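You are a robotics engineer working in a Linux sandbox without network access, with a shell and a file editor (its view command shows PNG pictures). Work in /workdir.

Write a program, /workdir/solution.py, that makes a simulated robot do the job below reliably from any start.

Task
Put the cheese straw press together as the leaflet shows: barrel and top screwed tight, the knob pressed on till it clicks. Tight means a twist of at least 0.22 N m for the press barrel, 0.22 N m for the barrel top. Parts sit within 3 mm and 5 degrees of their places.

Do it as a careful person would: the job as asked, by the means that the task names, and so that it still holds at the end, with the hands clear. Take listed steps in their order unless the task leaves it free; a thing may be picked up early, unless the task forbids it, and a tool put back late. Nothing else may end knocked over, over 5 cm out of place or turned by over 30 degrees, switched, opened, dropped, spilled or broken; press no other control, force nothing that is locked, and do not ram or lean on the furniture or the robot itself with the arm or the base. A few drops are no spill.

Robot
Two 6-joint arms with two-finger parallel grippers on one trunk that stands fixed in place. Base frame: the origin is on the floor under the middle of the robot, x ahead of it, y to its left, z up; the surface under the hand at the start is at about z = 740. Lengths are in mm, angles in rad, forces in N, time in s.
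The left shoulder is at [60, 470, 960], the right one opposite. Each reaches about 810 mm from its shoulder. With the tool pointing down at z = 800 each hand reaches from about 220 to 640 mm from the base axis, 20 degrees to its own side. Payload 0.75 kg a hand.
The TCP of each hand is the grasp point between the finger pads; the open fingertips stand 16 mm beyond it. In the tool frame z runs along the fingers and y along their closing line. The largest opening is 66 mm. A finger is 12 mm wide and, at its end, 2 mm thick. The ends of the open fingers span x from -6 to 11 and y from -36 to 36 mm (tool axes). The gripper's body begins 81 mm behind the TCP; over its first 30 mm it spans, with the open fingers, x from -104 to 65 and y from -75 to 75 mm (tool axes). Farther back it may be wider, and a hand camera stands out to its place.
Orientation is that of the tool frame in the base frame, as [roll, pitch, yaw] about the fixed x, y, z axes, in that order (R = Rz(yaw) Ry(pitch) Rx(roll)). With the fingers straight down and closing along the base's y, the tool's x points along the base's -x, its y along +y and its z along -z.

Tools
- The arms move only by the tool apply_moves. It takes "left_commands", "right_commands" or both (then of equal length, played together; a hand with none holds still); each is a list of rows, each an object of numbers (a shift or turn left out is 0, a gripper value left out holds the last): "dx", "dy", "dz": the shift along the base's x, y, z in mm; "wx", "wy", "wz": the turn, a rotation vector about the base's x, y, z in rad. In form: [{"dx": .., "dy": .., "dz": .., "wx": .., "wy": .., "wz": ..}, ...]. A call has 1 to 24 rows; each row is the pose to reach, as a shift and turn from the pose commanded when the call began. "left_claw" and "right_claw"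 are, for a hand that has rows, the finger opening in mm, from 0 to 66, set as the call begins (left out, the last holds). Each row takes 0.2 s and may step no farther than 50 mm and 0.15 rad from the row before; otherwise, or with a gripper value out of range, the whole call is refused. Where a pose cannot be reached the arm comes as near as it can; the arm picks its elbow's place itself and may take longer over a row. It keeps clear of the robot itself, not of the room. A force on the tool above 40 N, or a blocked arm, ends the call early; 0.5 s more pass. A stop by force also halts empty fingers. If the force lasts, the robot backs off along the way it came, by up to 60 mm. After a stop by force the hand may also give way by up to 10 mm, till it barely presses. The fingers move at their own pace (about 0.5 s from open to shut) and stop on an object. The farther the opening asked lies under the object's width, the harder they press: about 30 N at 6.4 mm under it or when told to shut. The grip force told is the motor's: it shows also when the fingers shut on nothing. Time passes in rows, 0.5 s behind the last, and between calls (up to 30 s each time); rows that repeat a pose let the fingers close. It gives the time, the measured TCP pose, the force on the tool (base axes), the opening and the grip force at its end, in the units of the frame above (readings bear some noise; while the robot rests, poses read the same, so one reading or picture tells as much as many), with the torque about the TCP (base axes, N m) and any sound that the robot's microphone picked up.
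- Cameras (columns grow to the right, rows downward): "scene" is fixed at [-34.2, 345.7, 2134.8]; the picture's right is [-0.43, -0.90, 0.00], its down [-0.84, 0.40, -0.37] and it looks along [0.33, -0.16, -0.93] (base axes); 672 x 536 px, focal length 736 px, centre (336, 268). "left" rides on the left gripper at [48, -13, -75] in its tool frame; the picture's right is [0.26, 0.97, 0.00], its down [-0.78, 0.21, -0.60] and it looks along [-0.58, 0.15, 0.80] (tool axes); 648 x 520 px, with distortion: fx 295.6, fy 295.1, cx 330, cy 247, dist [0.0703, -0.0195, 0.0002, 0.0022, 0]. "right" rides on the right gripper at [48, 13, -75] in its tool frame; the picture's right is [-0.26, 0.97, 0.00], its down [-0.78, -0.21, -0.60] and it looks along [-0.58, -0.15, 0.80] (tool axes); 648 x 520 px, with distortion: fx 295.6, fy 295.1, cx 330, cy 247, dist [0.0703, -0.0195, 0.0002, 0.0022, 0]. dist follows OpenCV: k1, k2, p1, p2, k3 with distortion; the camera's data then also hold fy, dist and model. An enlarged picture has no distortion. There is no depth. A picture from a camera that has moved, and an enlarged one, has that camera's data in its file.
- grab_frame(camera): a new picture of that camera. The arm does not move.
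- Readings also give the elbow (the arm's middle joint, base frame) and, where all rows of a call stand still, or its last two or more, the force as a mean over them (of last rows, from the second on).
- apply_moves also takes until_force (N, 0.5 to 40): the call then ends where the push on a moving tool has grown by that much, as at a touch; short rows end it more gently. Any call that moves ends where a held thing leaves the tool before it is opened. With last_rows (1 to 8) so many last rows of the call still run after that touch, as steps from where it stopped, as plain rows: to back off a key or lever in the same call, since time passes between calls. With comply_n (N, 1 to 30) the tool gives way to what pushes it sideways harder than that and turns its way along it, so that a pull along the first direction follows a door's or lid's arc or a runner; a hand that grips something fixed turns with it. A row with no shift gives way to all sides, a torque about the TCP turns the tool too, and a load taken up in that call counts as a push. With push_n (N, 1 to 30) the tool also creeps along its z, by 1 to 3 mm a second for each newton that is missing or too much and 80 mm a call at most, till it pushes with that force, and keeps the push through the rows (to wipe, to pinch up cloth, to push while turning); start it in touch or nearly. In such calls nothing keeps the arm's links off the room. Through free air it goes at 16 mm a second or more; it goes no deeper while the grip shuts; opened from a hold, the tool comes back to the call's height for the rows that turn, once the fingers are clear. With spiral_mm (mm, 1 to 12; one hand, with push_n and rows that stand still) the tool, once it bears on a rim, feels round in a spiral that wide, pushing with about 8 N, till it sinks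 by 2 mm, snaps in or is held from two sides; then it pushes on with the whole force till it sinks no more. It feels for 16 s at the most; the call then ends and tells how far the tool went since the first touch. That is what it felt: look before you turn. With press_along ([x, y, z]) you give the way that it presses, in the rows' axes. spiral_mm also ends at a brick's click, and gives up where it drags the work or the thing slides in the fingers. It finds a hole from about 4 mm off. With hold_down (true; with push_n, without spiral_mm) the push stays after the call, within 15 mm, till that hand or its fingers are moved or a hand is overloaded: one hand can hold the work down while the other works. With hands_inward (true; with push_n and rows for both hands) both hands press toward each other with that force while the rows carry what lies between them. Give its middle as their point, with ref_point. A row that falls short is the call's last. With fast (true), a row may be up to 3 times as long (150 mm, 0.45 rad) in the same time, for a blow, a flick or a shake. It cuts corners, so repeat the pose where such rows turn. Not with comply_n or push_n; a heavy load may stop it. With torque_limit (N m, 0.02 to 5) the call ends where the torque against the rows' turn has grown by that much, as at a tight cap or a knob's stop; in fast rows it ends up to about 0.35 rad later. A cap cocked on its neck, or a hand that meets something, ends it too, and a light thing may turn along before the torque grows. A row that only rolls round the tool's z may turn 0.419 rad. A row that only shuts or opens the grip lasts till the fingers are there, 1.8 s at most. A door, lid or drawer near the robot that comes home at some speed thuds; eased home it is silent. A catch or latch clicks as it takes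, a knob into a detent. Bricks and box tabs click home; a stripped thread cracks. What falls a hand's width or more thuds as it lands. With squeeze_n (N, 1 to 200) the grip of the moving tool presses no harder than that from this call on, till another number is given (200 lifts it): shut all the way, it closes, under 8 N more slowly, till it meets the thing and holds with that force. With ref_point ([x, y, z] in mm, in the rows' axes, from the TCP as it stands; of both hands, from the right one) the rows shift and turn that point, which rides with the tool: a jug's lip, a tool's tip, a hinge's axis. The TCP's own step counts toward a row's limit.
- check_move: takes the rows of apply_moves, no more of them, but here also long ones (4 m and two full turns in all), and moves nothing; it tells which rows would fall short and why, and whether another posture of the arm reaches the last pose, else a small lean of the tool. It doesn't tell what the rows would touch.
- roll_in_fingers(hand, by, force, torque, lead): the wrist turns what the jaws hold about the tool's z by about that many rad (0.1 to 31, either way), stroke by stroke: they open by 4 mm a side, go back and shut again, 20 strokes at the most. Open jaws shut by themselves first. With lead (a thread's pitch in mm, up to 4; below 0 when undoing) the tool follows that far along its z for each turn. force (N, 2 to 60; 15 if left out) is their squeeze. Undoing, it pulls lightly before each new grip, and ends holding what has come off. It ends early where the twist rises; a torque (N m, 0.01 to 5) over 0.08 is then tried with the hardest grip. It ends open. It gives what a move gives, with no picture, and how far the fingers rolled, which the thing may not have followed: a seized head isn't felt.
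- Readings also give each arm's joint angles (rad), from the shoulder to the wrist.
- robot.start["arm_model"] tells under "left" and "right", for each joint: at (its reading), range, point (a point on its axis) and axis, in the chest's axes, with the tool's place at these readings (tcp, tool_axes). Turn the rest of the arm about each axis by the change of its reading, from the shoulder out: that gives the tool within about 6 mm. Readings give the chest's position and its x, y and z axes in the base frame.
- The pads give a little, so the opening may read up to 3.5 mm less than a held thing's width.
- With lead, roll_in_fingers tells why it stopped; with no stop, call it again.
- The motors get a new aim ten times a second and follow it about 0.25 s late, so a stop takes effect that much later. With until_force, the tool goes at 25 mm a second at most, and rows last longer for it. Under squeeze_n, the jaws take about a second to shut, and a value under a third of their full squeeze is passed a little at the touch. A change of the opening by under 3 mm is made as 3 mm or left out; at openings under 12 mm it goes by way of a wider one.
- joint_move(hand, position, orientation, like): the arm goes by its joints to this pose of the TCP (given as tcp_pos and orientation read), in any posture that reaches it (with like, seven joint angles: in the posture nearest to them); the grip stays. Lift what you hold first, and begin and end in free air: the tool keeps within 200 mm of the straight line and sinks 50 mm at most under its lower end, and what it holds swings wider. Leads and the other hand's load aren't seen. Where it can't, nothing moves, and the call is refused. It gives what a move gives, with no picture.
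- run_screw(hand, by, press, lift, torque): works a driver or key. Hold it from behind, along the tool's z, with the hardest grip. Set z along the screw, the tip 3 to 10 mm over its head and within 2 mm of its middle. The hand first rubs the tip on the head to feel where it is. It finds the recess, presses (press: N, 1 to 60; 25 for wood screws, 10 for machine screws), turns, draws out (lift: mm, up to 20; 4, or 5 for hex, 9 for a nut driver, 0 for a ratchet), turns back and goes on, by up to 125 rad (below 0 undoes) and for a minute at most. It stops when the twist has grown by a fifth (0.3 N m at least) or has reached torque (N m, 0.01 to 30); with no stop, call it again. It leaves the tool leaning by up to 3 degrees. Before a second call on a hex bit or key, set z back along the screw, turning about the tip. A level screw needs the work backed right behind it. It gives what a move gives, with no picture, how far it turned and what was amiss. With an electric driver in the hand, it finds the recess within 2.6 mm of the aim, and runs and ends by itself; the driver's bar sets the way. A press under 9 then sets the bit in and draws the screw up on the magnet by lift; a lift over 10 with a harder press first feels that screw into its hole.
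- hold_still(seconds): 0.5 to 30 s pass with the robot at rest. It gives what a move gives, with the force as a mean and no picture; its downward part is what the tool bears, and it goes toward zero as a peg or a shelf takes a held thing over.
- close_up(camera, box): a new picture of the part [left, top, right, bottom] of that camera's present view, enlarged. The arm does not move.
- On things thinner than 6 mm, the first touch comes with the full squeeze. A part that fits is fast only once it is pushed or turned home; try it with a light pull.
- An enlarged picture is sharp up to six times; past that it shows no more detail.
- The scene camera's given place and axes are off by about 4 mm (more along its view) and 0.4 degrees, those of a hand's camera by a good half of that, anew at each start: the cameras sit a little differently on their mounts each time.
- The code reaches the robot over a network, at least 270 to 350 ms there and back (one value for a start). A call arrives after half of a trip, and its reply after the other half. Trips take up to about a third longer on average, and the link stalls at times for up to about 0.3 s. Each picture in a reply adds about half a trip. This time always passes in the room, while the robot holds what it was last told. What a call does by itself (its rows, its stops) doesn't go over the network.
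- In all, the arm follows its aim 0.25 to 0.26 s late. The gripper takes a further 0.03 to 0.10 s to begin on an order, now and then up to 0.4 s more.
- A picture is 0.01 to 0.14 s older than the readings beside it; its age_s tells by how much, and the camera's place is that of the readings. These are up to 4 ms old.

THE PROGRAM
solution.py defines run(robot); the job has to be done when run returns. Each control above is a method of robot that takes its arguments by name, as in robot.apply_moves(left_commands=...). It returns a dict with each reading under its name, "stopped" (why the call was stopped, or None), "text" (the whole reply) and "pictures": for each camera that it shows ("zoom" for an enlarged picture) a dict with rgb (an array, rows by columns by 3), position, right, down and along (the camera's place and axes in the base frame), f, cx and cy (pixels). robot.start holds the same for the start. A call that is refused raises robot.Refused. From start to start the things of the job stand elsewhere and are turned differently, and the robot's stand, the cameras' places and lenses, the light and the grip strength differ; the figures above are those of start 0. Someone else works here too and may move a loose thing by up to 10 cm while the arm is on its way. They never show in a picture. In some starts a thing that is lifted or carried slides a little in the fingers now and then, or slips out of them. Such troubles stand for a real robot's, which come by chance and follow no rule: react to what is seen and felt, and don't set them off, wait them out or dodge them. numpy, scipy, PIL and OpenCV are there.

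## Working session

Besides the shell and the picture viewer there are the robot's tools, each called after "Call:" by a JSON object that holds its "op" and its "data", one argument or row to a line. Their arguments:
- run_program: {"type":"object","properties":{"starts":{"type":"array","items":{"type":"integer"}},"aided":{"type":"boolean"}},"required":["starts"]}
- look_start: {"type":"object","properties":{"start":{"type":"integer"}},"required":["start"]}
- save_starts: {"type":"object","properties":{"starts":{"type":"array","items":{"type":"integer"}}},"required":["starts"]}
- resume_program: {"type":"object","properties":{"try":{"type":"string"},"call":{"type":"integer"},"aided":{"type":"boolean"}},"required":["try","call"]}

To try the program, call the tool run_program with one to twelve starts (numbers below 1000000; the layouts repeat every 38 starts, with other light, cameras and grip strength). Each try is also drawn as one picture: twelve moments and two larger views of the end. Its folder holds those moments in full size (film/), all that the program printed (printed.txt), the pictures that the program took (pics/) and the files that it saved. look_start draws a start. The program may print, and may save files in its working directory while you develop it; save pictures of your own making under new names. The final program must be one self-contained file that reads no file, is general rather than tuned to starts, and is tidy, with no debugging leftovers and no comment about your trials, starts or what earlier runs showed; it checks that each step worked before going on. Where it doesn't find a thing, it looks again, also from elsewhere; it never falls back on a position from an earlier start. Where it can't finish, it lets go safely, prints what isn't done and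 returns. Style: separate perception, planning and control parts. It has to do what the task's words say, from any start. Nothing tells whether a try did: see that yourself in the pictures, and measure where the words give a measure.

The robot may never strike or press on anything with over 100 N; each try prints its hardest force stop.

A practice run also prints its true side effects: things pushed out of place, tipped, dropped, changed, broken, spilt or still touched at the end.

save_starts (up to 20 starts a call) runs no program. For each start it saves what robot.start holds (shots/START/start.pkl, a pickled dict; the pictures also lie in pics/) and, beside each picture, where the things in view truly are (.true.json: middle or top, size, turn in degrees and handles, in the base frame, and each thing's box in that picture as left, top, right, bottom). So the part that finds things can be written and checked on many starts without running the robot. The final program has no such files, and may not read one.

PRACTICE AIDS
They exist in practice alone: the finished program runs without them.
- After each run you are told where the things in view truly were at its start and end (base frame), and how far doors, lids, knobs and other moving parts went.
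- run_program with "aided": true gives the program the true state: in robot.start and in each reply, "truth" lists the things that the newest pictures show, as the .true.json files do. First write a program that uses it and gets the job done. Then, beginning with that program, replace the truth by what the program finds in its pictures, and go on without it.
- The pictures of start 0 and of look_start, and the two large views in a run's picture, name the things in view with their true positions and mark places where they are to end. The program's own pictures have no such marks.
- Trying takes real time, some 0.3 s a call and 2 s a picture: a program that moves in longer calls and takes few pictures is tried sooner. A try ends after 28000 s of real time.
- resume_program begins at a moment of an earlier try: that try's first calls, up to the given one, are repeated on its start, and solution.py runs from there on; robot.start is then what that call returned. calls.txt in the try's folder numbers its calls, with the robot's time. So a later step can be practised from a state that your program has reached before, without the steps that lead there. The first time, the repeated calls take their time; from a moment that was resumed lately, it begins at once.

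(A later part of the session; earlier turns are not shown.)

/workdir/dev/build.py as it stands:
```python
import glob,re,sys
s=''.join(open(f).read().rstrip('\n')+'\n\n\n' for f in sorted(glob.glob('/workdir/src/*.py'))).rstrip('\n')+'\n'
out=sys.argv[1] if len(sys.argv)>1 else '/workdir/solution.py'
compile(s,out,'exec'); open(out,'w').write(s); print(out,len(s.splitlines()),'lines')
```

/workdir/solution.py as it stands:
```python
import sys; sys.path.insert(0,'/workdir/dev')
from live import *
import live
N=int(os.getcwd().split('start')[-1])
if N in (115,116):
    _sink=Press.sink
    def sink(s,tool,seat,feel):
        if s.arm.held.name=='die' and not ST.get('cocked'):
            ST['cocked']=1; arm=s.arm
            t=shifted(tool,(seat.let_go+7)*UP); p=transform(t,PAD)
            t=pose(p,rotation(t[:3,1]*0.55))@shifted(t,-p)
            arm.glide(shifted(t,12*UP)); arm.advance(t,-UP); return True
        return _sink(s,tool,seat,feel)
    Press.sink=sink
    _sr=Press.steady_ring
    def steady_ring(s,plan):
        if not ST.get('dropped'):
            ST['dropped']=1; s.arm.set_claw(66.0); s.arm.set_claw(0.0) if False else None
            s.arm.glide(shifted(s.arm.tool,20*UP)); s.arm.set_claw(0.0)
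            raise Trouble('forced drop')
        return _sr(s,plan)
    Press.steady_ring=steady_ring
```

```bash
cd /workdir && python dev/build.py /tmp/b.py && python dev/unused.py /tmp/b.py; wc -l src/*.py; cat dev/stub.py
```

```text
/tmp/b.py 2978 lines
long []
   130 src/00_geometry.py
    96 src/10_kinematics.py
   327 src/20_shapes.py
   142 src/30_views.py
   183 src/35_calibration.py
   119 src/40_outline.py
   392 src/45_finding.py
   176 src/50_routes.py
   229 src/55_grasps.py
   264 src/60_control.py
   441 src/65_cell.py
   481 src/70_job.py
  2980 total
import sys; sys.path.insert(0,'/workdir/dev')
from live import *
```

```bash
cd /workdir && cat src/70_job.py
```

```text
# ======================================================================================
# The job
# ======================================================================================

PITCH = 3.0
SNUG, JUST_TIGHT, TIGHT, TWIST_PER_RAD = 0.13, 0.29, 0.33, 3.6
STROKE, LONG_STEP = 5.8, 0.72
RING_GRIP = 26.0
RING_STANCES = ((1.2, 46.0), (1.26, 53.0), (1.34, 63.0), (1.5, 82.0))
BARREL_STANCES = ((1.5, 82.0), (1.42, 82.0), (1.5, 76.0), (1.5, 88.0), (1.42, 76.0), (1.42, 88.0))
MARKERS = ("ring", "barrel", "top")


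class Seat:
    """Heights of a part's foot over the ring's: where it enters, where it comes to rest, and where it ends.

    A part that the fingers cannot take all the way in is let go at a greater height.
    """

    def __init__(self, mouth, rest, home, let_go=None):
        self.mouth, self.rest, self.home, self.let_go = mouth, rest, home, let_go or rest


SEATS = {
    "ring": Seat(0.0, 0.0, 0.0),
    "die": Seat(36.0, 13.0, 13.0, let_go=31.0),
    "barrel": Seat(36.0, 34.0, 25.0),
    "plunger": Seat(135.0, 15.5, 15.5),
    "yoke": Seat(135.0, 113.5, 113.5),
    "top": Seat(167.5, 132.5, 123.5),
    "collar": Seat(179.0, 140.5, 140.5),
    "knob": Seat(179.0, 169.0, 168.0),
}


class Press:
    """The press, built up on its ring in the leaflet's order."""

    def __init__(self, cell):
        self.cell, self.rig, self.parts = cell, cell.rig, cell.world.parts
        self.arm = cell.left
        self.fitted = cell.world.fitted
        self.site = None

    @property
    def loose(self):
        return [part for part in self.parts.values() if part not in self.fitted]

    @property
    def height(self):
        return max(SEATS[part.name].home + part.shape.height for part in self.fitted)

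    def set_site(self, site):
        self.site = np.array(site)
        for part in self.fitted:
            part.stand_at(self.site + SEATS[part.name].home * UP)

    # ---- where the press stands ----

    def stacks(self, newest):
        """The ways the press may look while it is not known whether its newest part is on, and how far."""
        if newest is None:
            return [self.fitted]
        seat = SEATS[newest.name]
        axes = np.eye(3) if newest.frame is None else turn_onto(newest.frame[:3, 2], UP) @ newest.frame[:3, :3]
        return [self.fitted] + [self.fitted + [Part(newest.shape, pose(self.site + height * UP, axes))]
                                for height in {seat.rest, seat.home}]

    def sight(self, reach, newest=None):
        """Correct the site by a picture from where the left hand is; gives the picture, or None if the press is not in it."""
        stacks, fits = self.stacks(newest), []
        markers = [[part for part in stack if part.name in MARKERS][-1] for stack in stacks]
        view = self.rig.look("left", np.vstack([part.rims for part in (markers[0], stacks[-1][-1])]), reach + 8.0)
        for stack, marker in zip(stacks, markers):
            screens = [part for part in (*stack, self.arm.held) if part is not marker and part is not None]
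            fits.append(fit_upright(marker, view, screens, reach))
        fit = max(fits, key=merit)
        if merit(fit) < 0.4:
            return None
        self.set_site(np.append(fit.part.at(fit.part.shape.height)[:2], self.site[2]))
        return view

    def look_over(self, newest=None):
        """Look at the press from above with the empty hand, from farther off if it has been moved."""
        height = max(part.rims[:, 2].max() for part in self.stacks(newest)[-1] if part.name != "plunger") - self.site[2]
        for distance, reach in ((170.0, 9.0), (330.0, 125.0), (260.0, 40.0), (400.0, 125.0)):
            if not self.cell.go_and_see(self.arm, self.site + height * UP, (distance, distance + 60.0)):
                continue
            view = self.sight(reach, newest)
            if view is not None and reach > 20.0:
                self.cell.go_and_see(self.arm, self.site + height * UP, (170.0, 230.0))
                view = self.sight(12.0, newest)
            if view is not None:
                return view
        raise Trouble("the press is not to be seen where it stood")

    def plan_holder(self, site, but=(), stances=BARREL_STANCES):
        right = self.cell.right
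        return best_aim(right, holder_aims(right.kin, site, stances), self.cell.space(right, 66.0, but), margin=3.0)

    def is_in_reach(self, site, spare=0.0):
        """Whether both hands can do their work at a site once it is clear, the right one with some reach to spare."""
        right = self.cell.right.kin
        return (DOWN_REACH[0] - 6.0 < level_reach(self.arm.kin, site) < DOWN_REACH[1] + 6.0
                and abs(self.cell.world.board_gap(site)) > 33.0 and level_reach(right, site) + spare < 790.0
                and all(self.plan_holder(site + off * heading(bearing(right, site)), self.parts.values()) is not None
                        for off in {spare, 0.0}))

    def blockers(self, site, spare=0.0):
        column = site + np.outer(np.arange(5.0, 180.0, 10.0), UP)
        return [part for part in self.loose if part.name != "ring"
                and part.distance(column).min() < spare + (85.0 if part.rims[:, 2].max() > TABLE_Z + 90.0 else 42.0)]

    def suits(self, site):
        return not self.blockers(site) and self.is_in_reach(site)

    def sites(self, others):
        """The best spots for the ring, with what speaks against each, counting the parts that are in the way."""
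        cell = self.cell

        def drawback(spot):
            left, right = (level_reach(arm.kin, spot) for arm in cell.arms)
            return 2.0 * len(self.blockers(spot, 16.0)) + 0.015 * (
                max(0.0, abs(left - 430.0) - 60.0) + max(0.0, abs(right - 720.0) - 40.0)
                + max(0.0, cell.world.table_low[0] + 180.0 - spot[0]))

        spots = cheapest_first((cost + drawback(spot), spot) for cost, spot in free_spots(
            cell.world, self.parts["ring"], self.arm.kin, others))
        return list(itertools.islice((entry for entry in spots if self.is_in_reach(entry[1], 12.0)), 16))

    def free_sites(self):
        return [entry for entry in self.sites(self.cell.neighbours(self.parts["ring"])) if not self.blockers(entry[1], 10.0)]

    def lifts(self):
        """Spots to move the press to once the barrel is on, level with its site, and stances for taking its ring there.

        Those come first for which it is lifted and moved least.
        """
        board_gap, barrel = self.cell.world.board_gap, self.parts["barrel"]
        choices = cheapest_first((norm(shift) + 4.0 * stance[1] - 8.0 * spare, self.site + shift, stance, spare)
                                 for shift in level_shifts(60.0, 10.0) for stance in RING_STANCES for spare in (15.0, 0.0))
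        return ((spot, [stance]) for _, spot, stance, spare in choices if board_gap(spot) * board_gap(self.site) > 0.0
                and set(self.blockers(spot)) <= {barrel} and self.is_in_reach(spot, spare))

    def found(self):
        """Have the ring stand where the press can be built on it, clearing a site first if few are free."""
        cell, ring = self.cell, self.parts["ring"]
        for _ in range(10):
            if ring.tilt < 0.1 and self.suits(ring.frame[:3, 3]):
                cell.go_and_see(self.arm, ring.at(ring.shape.height), (160.0, 220.0, 300.0))
                if cell.inspect(self.arm, ring) and ring.tilt < 0.1 and self.suits(ring.frame[:3, 3]):
                    self.fitted.append(ring)
                    return self.set_site(ring.frame[:3, 3])
            elif len(self.free_sites()) < 3 and any(cell.take_away(part, site) for _, site in self.sites([])[::3]
                                                    for part in self.blockers(site, 16.0)):
                continue
            elif cell.is_covered(ring, self.loose) or not cell.restand(ring, self.free_sites):
                cell.shift_aside(ring, self.loose)
        raise Trouble("the ring cannot be stood where both hands reach it")

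    # ---- putting a part on ----

    def present(self, part):
        """Hold the part beside the press, and see how it lies in the fingers and where the press stands."""
        cell, arm, seat = self.cell, self.arm, SEATS[part.name]
        rise = self.height + 12.0 - seat.let_go
        laden, asides = cell.space(arm), {}

        def can_look(aim):
            for lift, side in itertools.product((8.0, 70.0, 130.0), (65.0, -80.0)):
                for joints in postures(arm.kin, shifted(aim.tool, (rise + lift) * UP + side * aim.tool[:3, 1]), arm.joints)[:1]:
                    if laden.clearance([joints])[0] > 16.0:
                        asides[aim.tool.tobytes()] = joints
                        return True
            return False

        aims = list(placing_aims(arm.kin, arm.hold, self.site + seat.let_go * UP, rise * UP))
        for aim in aims if part.shape.wings is not None else ():
            aim.cost += 3.0 * abs((aim.tool @ arm.hold)[:3, 0] @ heading(bearing(cell.right.kin, self.site)))
        plan = best_aim(arm, aims, cell.space(arm, arm.wide, self.fitted, laden=False), margin=3.0, usable=can_look)
        if plan is None:
            raise Trouble("there is no room to put the %s on" % part.name)
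        cell.travel(arm, asides[plan.tool.tobytes()])
        cell.measure_hold(arm)
        too_deep = GRIPS[part.name].fitting - transform(inverse(arm.hold), PAD)[2]
        if too_deep > (6.0 if seat.let_go == seat.rest else 3.0) or arm.hold[2, 2] > -0.96:
            raise Trouble("the %s has shifted too far in the fingers" % part.name)
        if self.sight(9.0) is None and self.sight(30.0) is None:
            raise Trouble("the press is not where it stood")

    def sink(self, tool, seat, feel):
        """Lower the held part from its seat's mouth, given the tool's pose for height 0; False if it jams."""
        arm = self.arm
        for height in np.arange(seat.mouth - 8.0, seat.let_go + 4.0, -30.0):
            goal = shifted(tool, height * UP)
            if arm.advance(goal, -UP) > 4.5 and not (feel and arm.feel_in(goal)):
                return False
        goal, beyond = shifted(tool, seat.let_go * UP), 2.0 * (seat.let_go == seat.rest)
        short = arm.advance(goal, -UP, beyond)
        if short > 1.8 and beyond:
            short = arm.advance(goal, -UP, beyond + min(short + 1.0, 5.0))
        return short < np.clip((seat.mouth - seat.let_go) / 2.0, 3.8, 5.5) or (feel and arm.feel_in(goal))

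    def put_on(self, part):
        arm, seat = self.arm, SEATS[part.name]
        for attempt in range(3):
            self.present(part)
            tool = upright_tool(arm.tool, arm.hold, self.site)
            clear = shifted(tool, (self.height + 12.0) * UP)
            self.cell.go(arm, arm.joints_for(clear, arm.joints))
            arm.line_up(shifted(tool, (seat.mouth + 5.0) * UP), -UP)
            self.rig.sounds.clear()
            self.cell.check_hold(arm)
            if self.sink(tool, seat, attempt > 0):
                return self.cell.release(arm)
            print("The %s does not go in; trying again." % part.name)
            arm.glide(clear)
        raise Trouble("the %s does not go in" % part.name)

    def pull_out(self, die):
        """Lift a die that is wedged in the ring out of it."""
        cell, arm = self.cell, self.arm
        arm.wide = opening_for(DIE_WALL)
        plan = best_aim(arm, pinching_aims(die), cell.space(arm, arm.wide, [die, *self.fitted]))
        if plan is not None:
            cell.travel(arm, plan.before, arm.wide)
            cell.close_in(die, plan, watch=False)
            arm.glide(shifted(arm.tool, 30.0 * unit(die.frame[:3, 2] + UP)), SLOW)

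    def holds_die(self, die):
        """Whether the die lies in the ring; one that is cocked there is taken out."""
        ring, view = self.parts["ring"], self.look_over(die)
        if brass_share(ring, view) < 0.5:
            return False
        die.frame = pose(self.site + SEATS["die"].home * UP)
        height, flat = star_height(die.frame, view, np.arange(-5.0, 30.0))
        frame, cocked = fit_cocked(ring, view)
        if flat > min(0.65, cocked) and height < 6.5:
            return True
        die.frame = frame
        self.pull_out(die)
        raise Trouble("the die lay cocked in the ring")

    def height_of(self, part):
        """How high the part's foot is on the press, or None if it does not sit on it straight."""
        seat = SEATS[part.name]
        if part.name == "die":
            return seat.home if self.holds_die(part) else None
        view = self.look_over(part)
        fit = fit_on_axis(part.shape, self.site, {seat.rest, seat.home}, view, self.fitted)
        if merit(fit) < 0.33 or norm((fit.part.middle - self.site)[:2]) > 4.0 or fit.part.tilt > 0.1:
            return None
        part.frame = fit.part.frame
        return part.frame[2, 3] - self.site[2]

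    # ---- making parts fast ----

    def take_rim(self, part, centred):
        """Grip a part that stands on the press, the wrist wound back for a full stroke.

        Either the wrist's axis lies on the part's, or the middle of the pads does, which holds better.
        """
        arm, grip = self.arm, GRIPS[part.name]
        arm.wide = 66.0
        for attempt in range(3):
            joints = arm.joints_for(pose(part.at(grip.fitting + PAD[2] + 1.5 * attempt), tool_axes(0.0)), arm.resting)
            joints[5] = -arm.kin.sense * STROKE / 2.0
            tool = arm.kin.forward(joints) @ pose([-PAD[0] * centred, 0.0, 0.0])
            if norm((tool - arm.tool)[:3, 3]) > 20.0:
                self.cell.travel(arm, arm.joints_for(shifted(tool, 40.0 * UP), joints), 66.0)
            else:
                arm.follow(joint_path(arm.joints, arm.joints_for(shifted(tool, 12.0 * UP), joints)))
            arm.line_up(tool, -UP, 1.2)
            if arm.grip(grip.width):
                return
            arm.let_go()
        raise Trouble("the %s cannot be gripped to turn it" % part.name)

    def twist(self, tool, first, last, push):
        """Turn the gripped part on from one angle to another, pushing it down; gives the twist that it then takes."""
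        arm = self.arm
        rows = 6 if last - first > 0.4 else 3
        arm.bear_down([tool @ pose(axes=rot_z(turn)) for turn in np.linspace(first, last, rows + 1)[1:]], push)
        readings = [-arm.torque @ arm.tool[:3, 2]]
        while np.mean(readings) > SNUG and len(readings) < 3:
            self.rig.call("hold_still", seconds=0.5)
            readings.append(-arm.torque @ arm.tool[:3, 2])
        return float(np.mean(readings))

    def stroke(self, push, free_turn, enough):
        """Turn the gripped part till it takes enough twist, slips or the wrist is wound up.

        Past the turn that is surely free, the steps are short.  Gives the turn and the greatest twist.
        """
        arm = self.arm
        tool, width, turned, twists = arm.tool, arm.opening, 0.0, [0.0]
        while twists[-1] < enough and min(twists[-5:]) < SNUG and arm.opening > width - 2.5:
            is_free = turned + LONG_STEP < free_turn and twists[-1] < SNUG
            step = LONG_STEP if is_free else (TIGHT + 0.07 - twists[-1]) / TWIST_PER_RAD
            if turned + step > STROKE:
                break
            twists.append(self.twist(tool, turned, turned + step, push))
            turned += step
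        return turned, max(twists)

    def gap(self, part):
        """How far a part on the press still has to go down."""
        return part.frame[2, 3] - self.site[2] - SEATS[part.name].home

    def screw(self, part, push, enough, centred=False):
        """Grip a part, screw it on by one stroke and see where it has got to; gives the greatest twist."""
        gap = self.gap(part)
        self.take_rim(part, centred)
        turned, twist = self.stroke(push, 2 * math.pi * (gap - 1.2) / PITCH, enough)
        self.arm.let_go()
        guess = Part(part.shape, shifted(part.frame, -min(PITCH * turned / (2 * math.pi), gap) * UP))
        fit = fit_upright(guess, self.rig.look("left", guess.rims, 12.0), self.fitted, 9.0, rise=1.0)
        part.frame = fit.part.frame if merit(fit) > 0.33 else guess.frame
        self.set_site(np.append(part.at(part.shape.height)[:2], self.site[2]))
        return twist

    def run_down(self, barrel):
        """Screw the barrel down till it is snug, bearing down on it so that the table holds the ring."""
        for _ in range(7):
            gap = self.gap(barrel)
            if (self.screw(barrel, 15.0, SNUG) > SNUG or gap < 1.5) and self.gap(barrel) < 2.0:
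                return
        raise Trouble("the barrel does not go down its thread")

    def plan_steadying(self, newest, choices, but=()):
        """The first spot, of a function's spots and stances, at which the right hand gets at the press, and its aim there."""
        for _ in range(4):
            for spot, stances in choices():
                plan = self.plan_holder(spot, but, stances)
                if plan is not None:
                    return spot, plan
            self.cell.back_off(self.arm, UP)
            self.cell.shift_aside(self.parts["ring"], [part for part in self.loose if part is not newest])
        raise Trouble("the right hand cannot get at the press")

    def steady(self, part, plan):
        """Take a part of the press from the side with the right hand, which is just before it."""
        self.cell.right.wide = 66.0
        plan.notes.update(hold=inverse(plan.tool) @ part.frame, width=GRIPS[part.name].width)
        self.cell.close_in(part, plan, watch=False)

    def steady_ring(self, plan):
        """See where the ring hangs under the barrel in the left hand, and take it there with the right one."""
        ring, barrel = self.parts["ring"], self.parts["barrel"]
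        self.cell.travel(self.cell.right, plan.before, 66.0)
        self.cell.measure_hold(self.arm)
        ring.frame = barrel.frame @ pose(-SEATS["barrel"].home * UP)
        fit = Fit(ring, [self.rig.look("right", ring.rims, 14.0)], pose_spread(2.5, 0.03), [barrel]).settle(ROUGH_REACHES)
        if fit.score > 0.4:
            ring.frame = fit.part.frame
        plan.tool = shifted(plan.tool, ring.at(RING_GRIP) - transform(plan.tool, PAD))
        self.steady(ring, plan)

    def tighten_barrel(self, barrel):
        """Lift the press a little so that the right hand can hold the ring against the twist; gives that twist."""
        cell, arm, right = self.cell, self.arm, self.cell.right
        self.run_down(barrel)
        spot, plan = self.plan_steadying(barrel, self.lifts, [*self.fitted, barrel])
        lift = (plan.notes["height"] - RING_GRIP) * UP
        self.take_rim(barrel, True)
        arm.held, arm.hold, arm.width = barrel, inverse(arm.tool) @ barrel.frame, arm.opening
        try:
            tool = shifted(arm.tool, lift + spot - self.site)
            arm.glide(shifted(arm.tool, lift), SLOW)
            arm.line_up(tool, unit(spot - self.site + 0.1 * lift), 2.0)
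            self.set_site(spot + lift)
            self.steady_ring(plan)
            return self.stroke(0.0, 0.0, TIGHT)[1]
        finally:
            right.let_go()
            cell.back_off(right, -right.tool[:3, 2])
            self.set_site(spot)
            if arm.held is not None:
                cell.measure_hold(arm)
                cell.set_down(arm, upright_tool(arm.tool, arm.hold, spot + SEATS["barrel"].home * UP), 10.0)

    def tighten_top(self, top):
        """Screw the top down while the right hand holds the barrel, never twisting it back; gives the greatest twist."""
        cell, right, twists = self.cell, self.cell.right, [0.0]
        plan = self.plan_steadying(top, lambda: [(self.site, BARREL_STANCES)])[1]
        cell.travel(right, plan.before, 66.0)
        self.steady(self.parts["barrel"], plan)
        try:
            while len(twists) < 9 and max(twists) < TIGHT and min(twists[-3:]) < JUST_TIGHT:
                twists.append(self.screw(top, 5.0, TIGHT, twists[-1] > SNUG + 0.06))
            cell.back_off(self.arm, UP)
        finally:
            right.held = None
        cell.release(right)
        return max(twists)

    @property
    def clicked(self):
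        return any("snap" in sound or "click" in sound for sound in self.rig.sounds)

    def push_home(self, knob):
        """Press on the knob with shut fingers, harder each time, until it clicks."""
        arm = self.arm
        axes = tool_axes(bearing(arm.kin, self.site))
        tool = pose(knob.at(knob.shape.height) - axes @ [PAD[0], 0.0, FINGERTIP], axes)
        self.cell.travel(arm, arm.joints_for(shifted(tool, 30.0 * UP), arm.resting), 0.0)
        arm.line_up(shifted(tool, 6.0 * UP), -UP)
        arm.advance(tool, -UP, 2.0)
        for force in (18.0, 25.0, 30.0, 34.0):
            if not self.clicked:
                arm.bear_down([tool] * 5, force)
        arm.bear_down([tool] * 3, 0.0)
        self.cell.back_off(arm, UP)
        if not self.clicked:
            raise Trouble("the knob does not click")

    def fasten(self, part):
        if part.name != "knob":
            twist = self.tighten_barrel(part) if part.name == "barrel" else self.tighten_top(part)
            if twist < JUST_TIGHT:
                raise Trouble("the %s does not get tight" % part.name)
            print("The %s is tight at %.2f N m." % (part.name, twist))
        elif not self.clicked:
            self.push_home(part)

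    # ---- the steps ----

    def add(self, part, again):
        """Put a part on the press and make it fast; after a mishap, first see whether it is on already."""
        cell, seat = self.cell, SEATS[part.name]
        height = self.height_of(part) if again else None
        if height is None or height > seat.rest + 4.0:
            cell.search()
            if len(self.fitted) == 1 and not self.suits(self.site):
                self.fitted.clear()
                self.found()
            cell.fetch(part, self.loose)
            self.put_on(part)
            height = self.height_of(part)
        if height is None or height > seat.rest + 4.0:
            raise Trouble("the %s does not sit right" % part.name)
        if part.name in ("barrel", "top", "knob"):
            self.fasten(part)
            height = self.height_of(part)
            if height is None or abs(height - seat.home) > 3.5:
                raise Trouble("the %s has not gone home" % part.name)
        self.fitted.append(part)
        self.set_site(self.site)

    def step(self, part):
        for attempt in range(7):
            try:
                if attempt:
                    self.cell.recover()
                if part.name == "ring":
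                    self.cell.search()
                    self.found()
                else:
                    self.add(part, attempt > 0)
                return print("The %s is in place." % part.name)
            except Trouble as trouble:
                print("Trouble with the %s: %s." % (part.name, trouble))
        raise Trouble("the %s could not be put on" % part.name)


def run(robot):
    cell = Cell(robot)
    press = Press(cell)
    try:
        cell.calibrate()
        cell.survey()
        for name in SEATS:
            press.step(cell.world.parts[name])
        print("The press is put together.")
    except (Trouble, robot.Refused) as trouble:
        print("Stopping: %s.  Not done: %s." % (trouble, ", ".join(part.name for part in press.loose)))
        with contextlib.suppress(Trouble, robot.Refused):
            cell.recover()
    for arm in cell.arms:
        with contextlib.suppress(Trouble, robot.Refused):
            cell.rest(arm)
```

```bash
cd /workdir && cat src/65_cell.py
```

```text
# ======================================================================================
# Control: getting about, looking for things and handling loose parts
# ======================================================================================

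class Cell:
    """The two arms at the table.  One works at a time; the other rests unless it holds something."""

    def __init__(self, robot):
        self.rig, self.world = Rig(robot), World()
        self.left, self.right = self.arms = [self.rig.arms[hand] for hand in HANDS]
        self.page = None
        self.last_seen = {}
        for arm in self.arms:
            arm.resting = resting_joints(arm, self.world.obstacles(), self.rig.camera_frame("scene")[:3, 3])

    # ---- getting about ----

    def other(self, arm):
        return self.right if arm is self.left else self.left

    def space(self, arm, opening=None, but=(), laden=True, now=False, berth=0.0):
        """The room for an arm: as it is now, or once the other arm has made way."""
        other = self.other(arm)
        body = Balls(other.body(other.joints if now or other.held is not None else other.resting))
        load = transform(arm.hold, arm.held.shape.rims) if laden and arm.held is not None else None
        return Space(arm, self.world.obstacles([*but, arm.held], berth) + [body], opening, load)

    def neighbours(self, *but):
        return [part for part in self.world.parts.values() if part.frame is not None and part not in but]

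    def crowd(self, part):
        return [other for other in self.neighbours(part) if other.distance(part.rims).min() < 60.0]

    def go(self, arm, joints, claw=None):
        path = plan_route(self.space(arm, max(claw or 0.0, arm.opening), now=True), arm.joints, joints)
        if path is None:
            raise Trouble("there is no free way for the %s arm" % arm.hand)
        arm.traverse(path, claw)

    def back_off(self, arm, way, length=STAND_OFF):
        arm.follow(plan_way_out(self.space(arm, now=True), arm.joints, way, length), BRISK, rest=1)

    def rest(self, arm):
        if np.abs(arm.joints - arm.resting).max() > 0.08:
            self.go(arm, arm.resting)

    def travel(self, arm, joints, claw=None):
        """Go to some joints once the other arm has made way, for which it may need room itself."""
        other = self.other(arm)
        if other.held is None:
            try:
                self.rest(other)
            except Trouble:
                self.rest(arm)
                self.rest(other)
        self.go(arm, joints, claw)

    def go_and_see(self, arm, point, distances, **options):
        """Take a hand's camera to where it sees a point, from the least distance that there is room for."""
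        for distance in distances:
            for joints in vantages(self.space(arm, 66.0), arm.joints, point, distance, **options):
                self.travel(arm, joints, 66.0)
                return True
        return False

    def go_near(self, point, distances):
        """Have the nearer free hand see a point; gives its arm, or None."""
        def effort(arm):
            return norm(point - arm.kin.shoulder) + 0.3 * norm(point - arm.tool[:3, 3])

        return next((arm for arm in sorted(self.arms, key=effort)
                     if arm.held is None and self.go_and_see(arm, point, distances)), None)

    # ---- finding out where things are ----

    def calibrate(self):
        """Look at the leaflet from many postures, and work out the arms' and cameras' errors from that."""
        for arm in self.arms:
            self.rest(arm)
        whole = self.rig.look("scene")
        sheet = guess_leaflet(whole)
        corners = [[x * LEAFLET_WIDTH, y * LEAFLET_LENGTH, 0.0] for x in (-0.5, 0.5) for y in (0.0, 1.0)]
        reference = self.rig.look("scene", transform(sheet, corners), 40.0)
        views = []
        for attempt in range(3):
            for arm in self.arms:
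                for joints in leaflet_stations(self.space(arm), sheet, 10, attempt):
                    with contextlib.suppress(Trouble):
                        self.travel(arm, joints)
                        views.append(self.rig.look(arm.hand))
            matches = match_print(reference, views, sheet)
            if min(sum(match[0].camera == hand for match in matches) for hand in HANDS) < 6:
                continue
            self.rig.scene_error, page, misfit = calibrate(reference, matches, {a.hand: a.kin for a in self.arms}, sheet)
            if misfit < 0.4:
                whole.frame = whole.read_frame @ self.rig.scene_error
                self.place_leaflet(centre_leaflet(page, [match[0] for match in matches] + [whole]))
                return
        raise Trouble("the cameras could not be calibrated on the leaflet")

    def place_leaflet(self, page):
        self.page = page
        self.world.leaflet = Block(page @ pose([0.0, LEAFLET_LENGTH / 2.0, -100.0]),
                                   [LEAFLET_WIDTH + 20.0, LEAFLET_LENGTH + 20.0, 210.0])

    def wide_look(self, camera, points=None, margin=0.0):
        """A picture to search in, with the arms and the leaflet left out."""
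        view = self.rig.look(camera, points, margin)
        view.cover(leaflet_corners(self.page))
        for arm in self.arms:
            if arm.hand != camera:
                view.cover_balls(arm.body(arm.joints))
        return view

    def scene_views(self):
        for arm in self.arms:
            self.rest(arm)
        return [self.wide_look("scene", [x, y, TABLE_Z + 20.0], 170.0) for x in (370.0, 620.0)
                for y in (-280.0, 0.0, 280.0, 560.0)]

    def hand_view(self, point, distances, points=None, margin=0.0):
        """A picture of a place by the nearer free hand, in a list that is empty if neither gets there."""
        arm = self.go_near(point, distances)
        return [] if arm is None else [self.wide_look(arm.hand, points, margin)]

    def survey(self):
        """Find the table, the boards and all the parts."""
        views = self.scene_views()
        for arm, places in ((self.right, ((340, -200), (600, -200), (330, 0))),
                            (self.left, ((340, 500), (600, 500), (600, 150), (340, 150)))):
            for x, y in places:
                point = np.array([x, y, TABLE_Z])
                swing = bearing(arm.kin, point)
                if self.go_and_see(arm, point, (400.0,), swings=(-swing, 0.0, -swing / 2.0)):
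                    views.append(self.wide_look(arm.hand))
        self.rig.wood = wood_shades(views)
        for view in views:
            view.wood = self.rig.wood[view.camera]
        self.world.table_low, self.world.table_high = find_table(views)
        self.world.boards = find_boards(views, self.world)
        self.search(views)

    def lose(self, part):
        self.last_seen[part.name], part.frame = part.middle, None

    def search(self, views=()):
        """Look, from more and more places, until every part is found."""
        views, tried, area = list(views), [], None
        for attempt in range(16):
            missing = [name for name, part in self.world.parts.items() if part.frame is None]
            for name, fit in find_parts(missing, views, self.world, area).items() if views else ():
                if merit(fit) < SURE_FIT:
                    views += self.hand_view(fit.part.middle, (230.0, 300.0, 380.0), fit.part.rims, 30.0)
                    fit = refit(fit.part, views[-1:], self.world)
                if fit is not None and merit(fit) > POOR_FIT:
                    self.world.parts[name].frame = fit.part.frame
                    missing.remove(name)
            if not missing:
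                return
            if attempt % 6 == 2:
                views, area = views[-4:] + self.scene_views(), None
            else:
                tried.append(least_seen(views, self.world, self.last_seen.get(missing[0]), tried))
                views += self.hand_view(tried[-1], (340.0, 420.0))
                area = (tried[-1][:2] - 240.0, tried[-1][:2] + 240.0)
        raise Trouble("the %s cannot be found" % " and the ".join(missing))

    def inspect(self, arm, part):
        """Look closely at a part; if it has gone, search for it.  Tells whether it lay where it was thought to."""
        view = self.rig.look(arm.hand, part.rims, 14.0)
        fit = refit(part, [view], self.world, self.crowd(part))
        if fit is not None:
            part.frame = fit.part.frame
            return True
        self.lose(part)
        self.search()
        return norm(part.middle - self.last_seen[part.name]) < 6.0

    def measure_hold(self, arm):
        """See how the part lies in the fingers."""
        self.check_hold(arm)
        view = self.rig.look(arm.hand, arm.held.rims, 10.0)
        view.doubt = 0.1
        fit = fit_held(arm.held, view)
        if fit.score > 0.33:
            arm.hold = inverse(view.tool) @ fit.part.frame
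            arm.held.frame = arm.tool @ arm.hold

    def check_hold(self, arm):
        if arm.held is not None and arm.opening < arm.width - 6.0:
            part, arm.held = arm.held, None
            self.lose(part)
            raise Trouble("the %s has slipped out of the fingers" % part.name)

    # ---- handling loose parts ----

    def plan_grasp(self, arm, part, aims, width, usable=None):
        shun = [Berth(other, BERTH * (other in self.world.fitted)) for other in self.neighbours(part)]
        shun += self.world.boards * bool(part.rims[:, 2].min() < TABLE_Z + 5.0)
        return best_aim(arm, aims, self.space(arm, opening_for(width), berth=2.0), shun, usable=usable)

    def plan_fitting_grasp(self, part):
        """The left hand's grasp from straight above the part's top, with which it is put on."""
        grip = GRIPS[part.name]
        if squared_frame(part, self.left.kin)[2, 2] < 0.75:
            return None
        return self.plan_grasp(self.left, part, grasp_aims(part, self.left.kin, (0.0,), (grip.fitting,), grip.width), grip.width)

    def plan_moving_grasp(self, part, spots):
        """A grasp by either hand after which the part can be stood on one of some spots, or be handed over."""
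        grip, upright = GRIPS[part.name], squared_frame(part, self.left.kin)[2, 2]
        plans = []
        for arm in self.arms:
            if upright < -0.75 and grip.upturned is not None:
                aims = grasp_aims(part, arm.kin, [math.pi - lean for lean in STANDING_LEANS[:4]], (grip.upturned,),
                                  grip.upturned_width)
                plans.append(self.plan_grasp(arm, part, aims, grip.upturned_width))
                continue
            space, known = self.space(arm, opening_for(grip.width), but=[part], berth=BERTH), {}

            def can_stand(aim):
                if aim.notes["kind"] not in known:
                    known[aim.notes["kind"]] = plan_standing(arm, aim.notes["hold"], spots, space) is not None
                return known[aim.notes["kind"]]

            heights = grip.moving if upright < 0.75 or part.name != "plunger" else (grip.fitting,) + grip.moving
            aims = grasp_aims(part, arm.kin, STANDING_LEANS if upright > 0.75 else LYING_LEANS, heights, grip.width)
            plans.append(self.plan_grasp(arm, part, aims, grip.width, can_stand))
        return min(filter(None, plans), key=lambda plan: plan.cost, default=None)

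    def plan_any_grasp(self, part):
        """A grasp from whichever side a hand gets at the part."""
        grip = GRIPS[part.name]
        choices = [(grip.moving, grip.width)] + [((grip.upturned,), grip.upturned_width)] * (grip.upturned is not None)
        plans = [self.plan_grasp(arm, part, skewed(grasp_aims(part, arm.kin, ANY_LEANS, heights, width)), width)
                 for arm in self.arms for heights, width in choices]
        return min(filter(None, plans), key=lambda plan: plan.cost, default=None)

    def look_closely(self, part):
        """Go and see a part with the nearer free hand."""
        arm = self.go_near(part.middle, (170.0, 230.0, 300.0))
        if arm is not None:
            self.inspect(arm, part)

    def pick(self, part, planner):
        """Go to the part, look at it again and take it, as a planner says; gives the arm, or None for no grasp."""
        def is_near(plan):
            return (plan is not None and plan.arm is arm and np.abs(plan.before - arm.joints).max() < 0.3
                    and norm((arm.tool - arm.kin.forward(plan.before))[:3, 3]) < 14.0)

        for _ in range(6):
            grasp = planner()
            if grasp is None:
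                return None
            arm = grasp.arm
            arm.wide = opening_for(grasp.notes["width"])
            self.travel(arm, grasp.before, arm.wide)
            if not self.inspect(arm, part):
                continue
            grasp = planner()
            if is_near(grasp) and self.close_in(part, grasp):
                arm.follow(raised(arm.kin, arm.joints, LIFT) or raised(arm.kin, arm.joints, LIFT / 3.0) or [arm.joints], BRISK)
                self.check_hold(arm)
                return arm
        raise Trouble("the %s does not stay where it is seen" % part.name)

    def close_in(self, part, grasp, watch=True):
        """From just before a grasp, go in and shut the fingers; False if a last look shows that the part has gone."""
        arm, way = grasp.arm, -unit(grasp.back)
        arm.line_up(shifted(grasp.tool, -28.0 * way), way, 1.0)
        if watch and not is_still_there(part, self.rig.look(arm.hand, part.rims, 14.0), self.crowd(part)):
            self.back_off(arm, -way, STAND_OFF - 28.0)
            return False
        short = arm.advance(grasp.tool, way)
        if short > 1.5:
            short = arm.advance(grasp.tool, way, min(short + 1.0, 4.0))
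        if short > 4.0:
            raise Trouble("the fingers do not get round the %s" % part.name)
        if not arm.grip(grasp.notes["width"]):
            raise Trouble("the fingers shut to %.0f mm on the %s" % (arm.opening, part.name))
        slip = transform(inverse(arm.tool), grasp.tool[:3, 3]) * [1.0, 0.0, 1.0]
        arm.held, arm.hold, arm.width = part, shifted(grasp.notes["hold"], slip), arm.opening
        part.frame = arm.tool @ arm.hold
        return True

    def spots_for(self, part, arm=None):
        return free_spots(self.world, part, (arm or self.left).kin, self.neighbours(part))

    def halfway_spots(self, part):
        """Places for a part that is taken towards the left hand in more than one go."""
        kin = self.left.kin
        stands = part.tilt < 0.3 and all(arm.held is not part for arm in self.arms)
        return free_spots(self.world, part, kin, self.neighbours(part), level_reach(kin, part.middle) - 50.0 if stands else 1e3)

    def stand(self, arm, spots):
        """Stand the held part upright on one of some spots, and let go of it."""
        part = arm.held
        self.measure_hold(arm)
        space = self.space(arm, arm.wide, laden=False, berth=BERTH)
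        plans = (plan_standing(arm, arm.hold, [(cost, spot + gap * UP) for cost, spot in choice], space, self.neighbours(part))
                 for choice in (spots, self.halfway_spots(part)) for gap in (0.0, 2.5, 5.0))
        plan = next(filter(None, plans), None)
        if plan is None:
            raise Trouble("there is no way to stand the %s up" % part.name)
        self.travel(arm, plan.before)
        self.measure_hold(arm)
        self.set_down(arm, upright_tool(arm.tool, arm.hold, plan.notes["place"]))
        part.stand_at(np.append(part.frame[:2, 3], self.world.floors(part.middle, 0.0)[0]))

    def plan_laying(self, arm):
        """How to lay the held part down, best so that the hand can then take it the right way to stand it up."""
        part, grip = arm.held, GRIPS[arm.held.name]
        space = self.space(arm, arm.wide, laden=False, berth=BERTH)

        def can_take(aim):
            aims = grasp_aims(aim.notes["laid"], arm.kin, LYING_LEANS[1:2], grip.moving[:1], grip.width, (0.0, math.pi))
            return best_aim(arm, aims, space) is not None

        aims = list(laying_aims(self.world, part, arm.hold, self.spots_for(part, arm), self.neighbours(part)))
        return best_aim(arm, aims, space, self.neighbours(part), usable=can_take) or best_aim(arm, aims, space, margin=-3.0)

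    def lay_down(self, arm):
        self.measure_hold(arm)
        part, plan = arm.held, self.plan_laying(arm)
        if plan is None:
            raise Trouble("there is no place to lay the %s down" % part.name)
        self.travel(arm, plan.before)
        self.measure_hold(arm)
        laid = plan.notes["laid"]
        axes = turn_onto(part.frame[:3, 2], laid.frame[:3, 2]) @ part.frame[:3, :3]
        self.set_down(arm, pose(laid.frame[:3, 3], axes) @ inverse(arm.hold))

    def set_down(self, arm, tool, above=32.0):
        """Lower the held part till it bears on the table, which is sooner if it has slid in the fingers."""
        arm.line_up(shifted(tool, above * UP), -UP, 3.0)
        if not any(arm.advance(shifted(tool, height * UP), -UP) > 3.5 and arm.force[2] > 8.0
                   for height in (20.0, 9.0) if height < above - 5.0):
            if arm.advance(tool, -UP, 1.5) > 1.0 and arm.force[2] < 8.0:
                arm.advance(tool, -UP, 4.0)
        self.release(arm)

    def release(self, arm):
        self.check_hold(arm)
        arm.let_go()
        self.back_off(arm, -arm.tool[:3, 2])

    def hand_over(self, giver):
        """Pass a part that is held by its foot to the other hand, which takes it by its top."""
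        part, taker = giver.held, self.other(giver)
        grip = GRIPS[part.name]
        taker.wide = opening_for(grip.width)

        def plan_taking(frame, tool):
            return best_aim(taker, taking_aims(frame, tool, grip), Space(taker, self.world.obstacles([part]), taker.wide))

        self.measure_hold(giver)
        plan = best_aim(giver, giving_aims(giver.hold, taker), self.space(giver), margin=30.0,
                        usable=lambda aim: plan_taking(aim.notes["frame"], aim.tool) is not None)
        if plan is None:
            raise Trouble("there is no way to hand the %s over" % part.name)
        self.travel(giver, plan.before)
        giver.glide(plan.tool)
        for _ in range(2):
            self.measure_hold(giver)
            grasp = plan_taking(part.frame, giver.tool)
            if grasp is None:
                raise Trouble("the other hand cannot reach the %s" % part.name)
            self.travel(taker, grasp.before, taker.wide)
        fit = Fit(part, [self.rig.look(taker.hand, part.rims, 10.0)], pose_spread(1.5, 0.02)).settle(ROUGH_REACHES[3:])
        self.close_in(part, (fit.score > 0.4 and plan_taking(fit.part.frame, giver.tool)) or grasp, watch=False)
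        self.release(giver)
        self.rest(giver)

    def restand(self, part, spots):
        """Stand a part upright on one of the spots that a function gives, or get a step nearer to that.

        Tells whether the part could be taken at all.
        """
        for choice in (spots, lambda: self.halfway_spots(part)):
            arm = self.pick(part, lambda: self.plan_moving_grasp(part, choice()))
            if arm is not None:
                if arm.hold[2, 2] > 0.5:
                    self.hand_over(arm)
                    arm = self.other(arm)
                self.stand(arm, choice())
                return True
        arm = self.pick(part, lambda: self.plan_any_grasp(part)) if 0.7 < part.tilt < 2.4 else None
        if arm is not None:
            self.lay_down(arm)
        return arm is not None

    def take_away(self, part, place):
        """Stand a part well away from a place and from where it is; tells whether it could be taken."""
        return self.restand(part, lambda: [(cost, spot) for cost, spot in self.spots_for(part)
                                           if min(norm(spot - place), norm(spot - part.middle) + 50.0) > 150.0])

    def shift_aside(self, part, loose):
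        """Stand the loose part that lies nearest to a part elsewhere."""
        gaps = cheapest_first((other.distance(part.rims).min(), other) for other in loose if other is not part)
        if not any(self.take_away(other, part.middle) for gap, other in gaps if gap < 150.0):
            raise Trouble("there is no way to get at the %s" % part.name)

    @staticmethod
    def is_covered(part, loose):
        """Whether another loose part leans on this one."""
        return any(other is not part and other.tilt > 0.1 and other.distance(part.rims).min() < 4.0
                   and other.middle[2] > part.middle[2] for other in loose)

    def fetch(self, part, loose):
        """Get a part into the left hand, held from straight above its top."""
        for attempt in range(6):
            covered = self.is_covered(part, loose)
            if not covered and self.pick(part, lambda: self.plan_fitting_grasp(part)):
                return
            if not covered and self.restand(part, lambda: self.spots_for(part)):
                continue
            if attempt % 2 == 0:
                self.look_closely(part)
            else:
                self.shift_aside(part, loose)
        raise Trouble("the %s cannot be taken from above" % part.name)

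    def recover(self):
        """Get both hands empty and clear, and find again what has been lost."""
        self.rig.call("hold_still", seconds=0.8)
        for arm in self.arms:
            with contextlib.suppress(Trouble):
                self.check_hold(arm)
            if arm.held is None:
                arm.let_go()
            if self.space(arm, laden=False).clearance([arm.joints])[0] < 25.0 or arm.held is not None:
                self.back_off(arm, UP if arm.held is not None else -arm.tool[:3, 2])
        for arm in self.arms:
            if arm.held is not None:
                try:
                    self.stand(arm, self.spots_for(arm.held))
                except Trouble:
                    self.check_hold(arm)
                    self.lay_down(arm)
```

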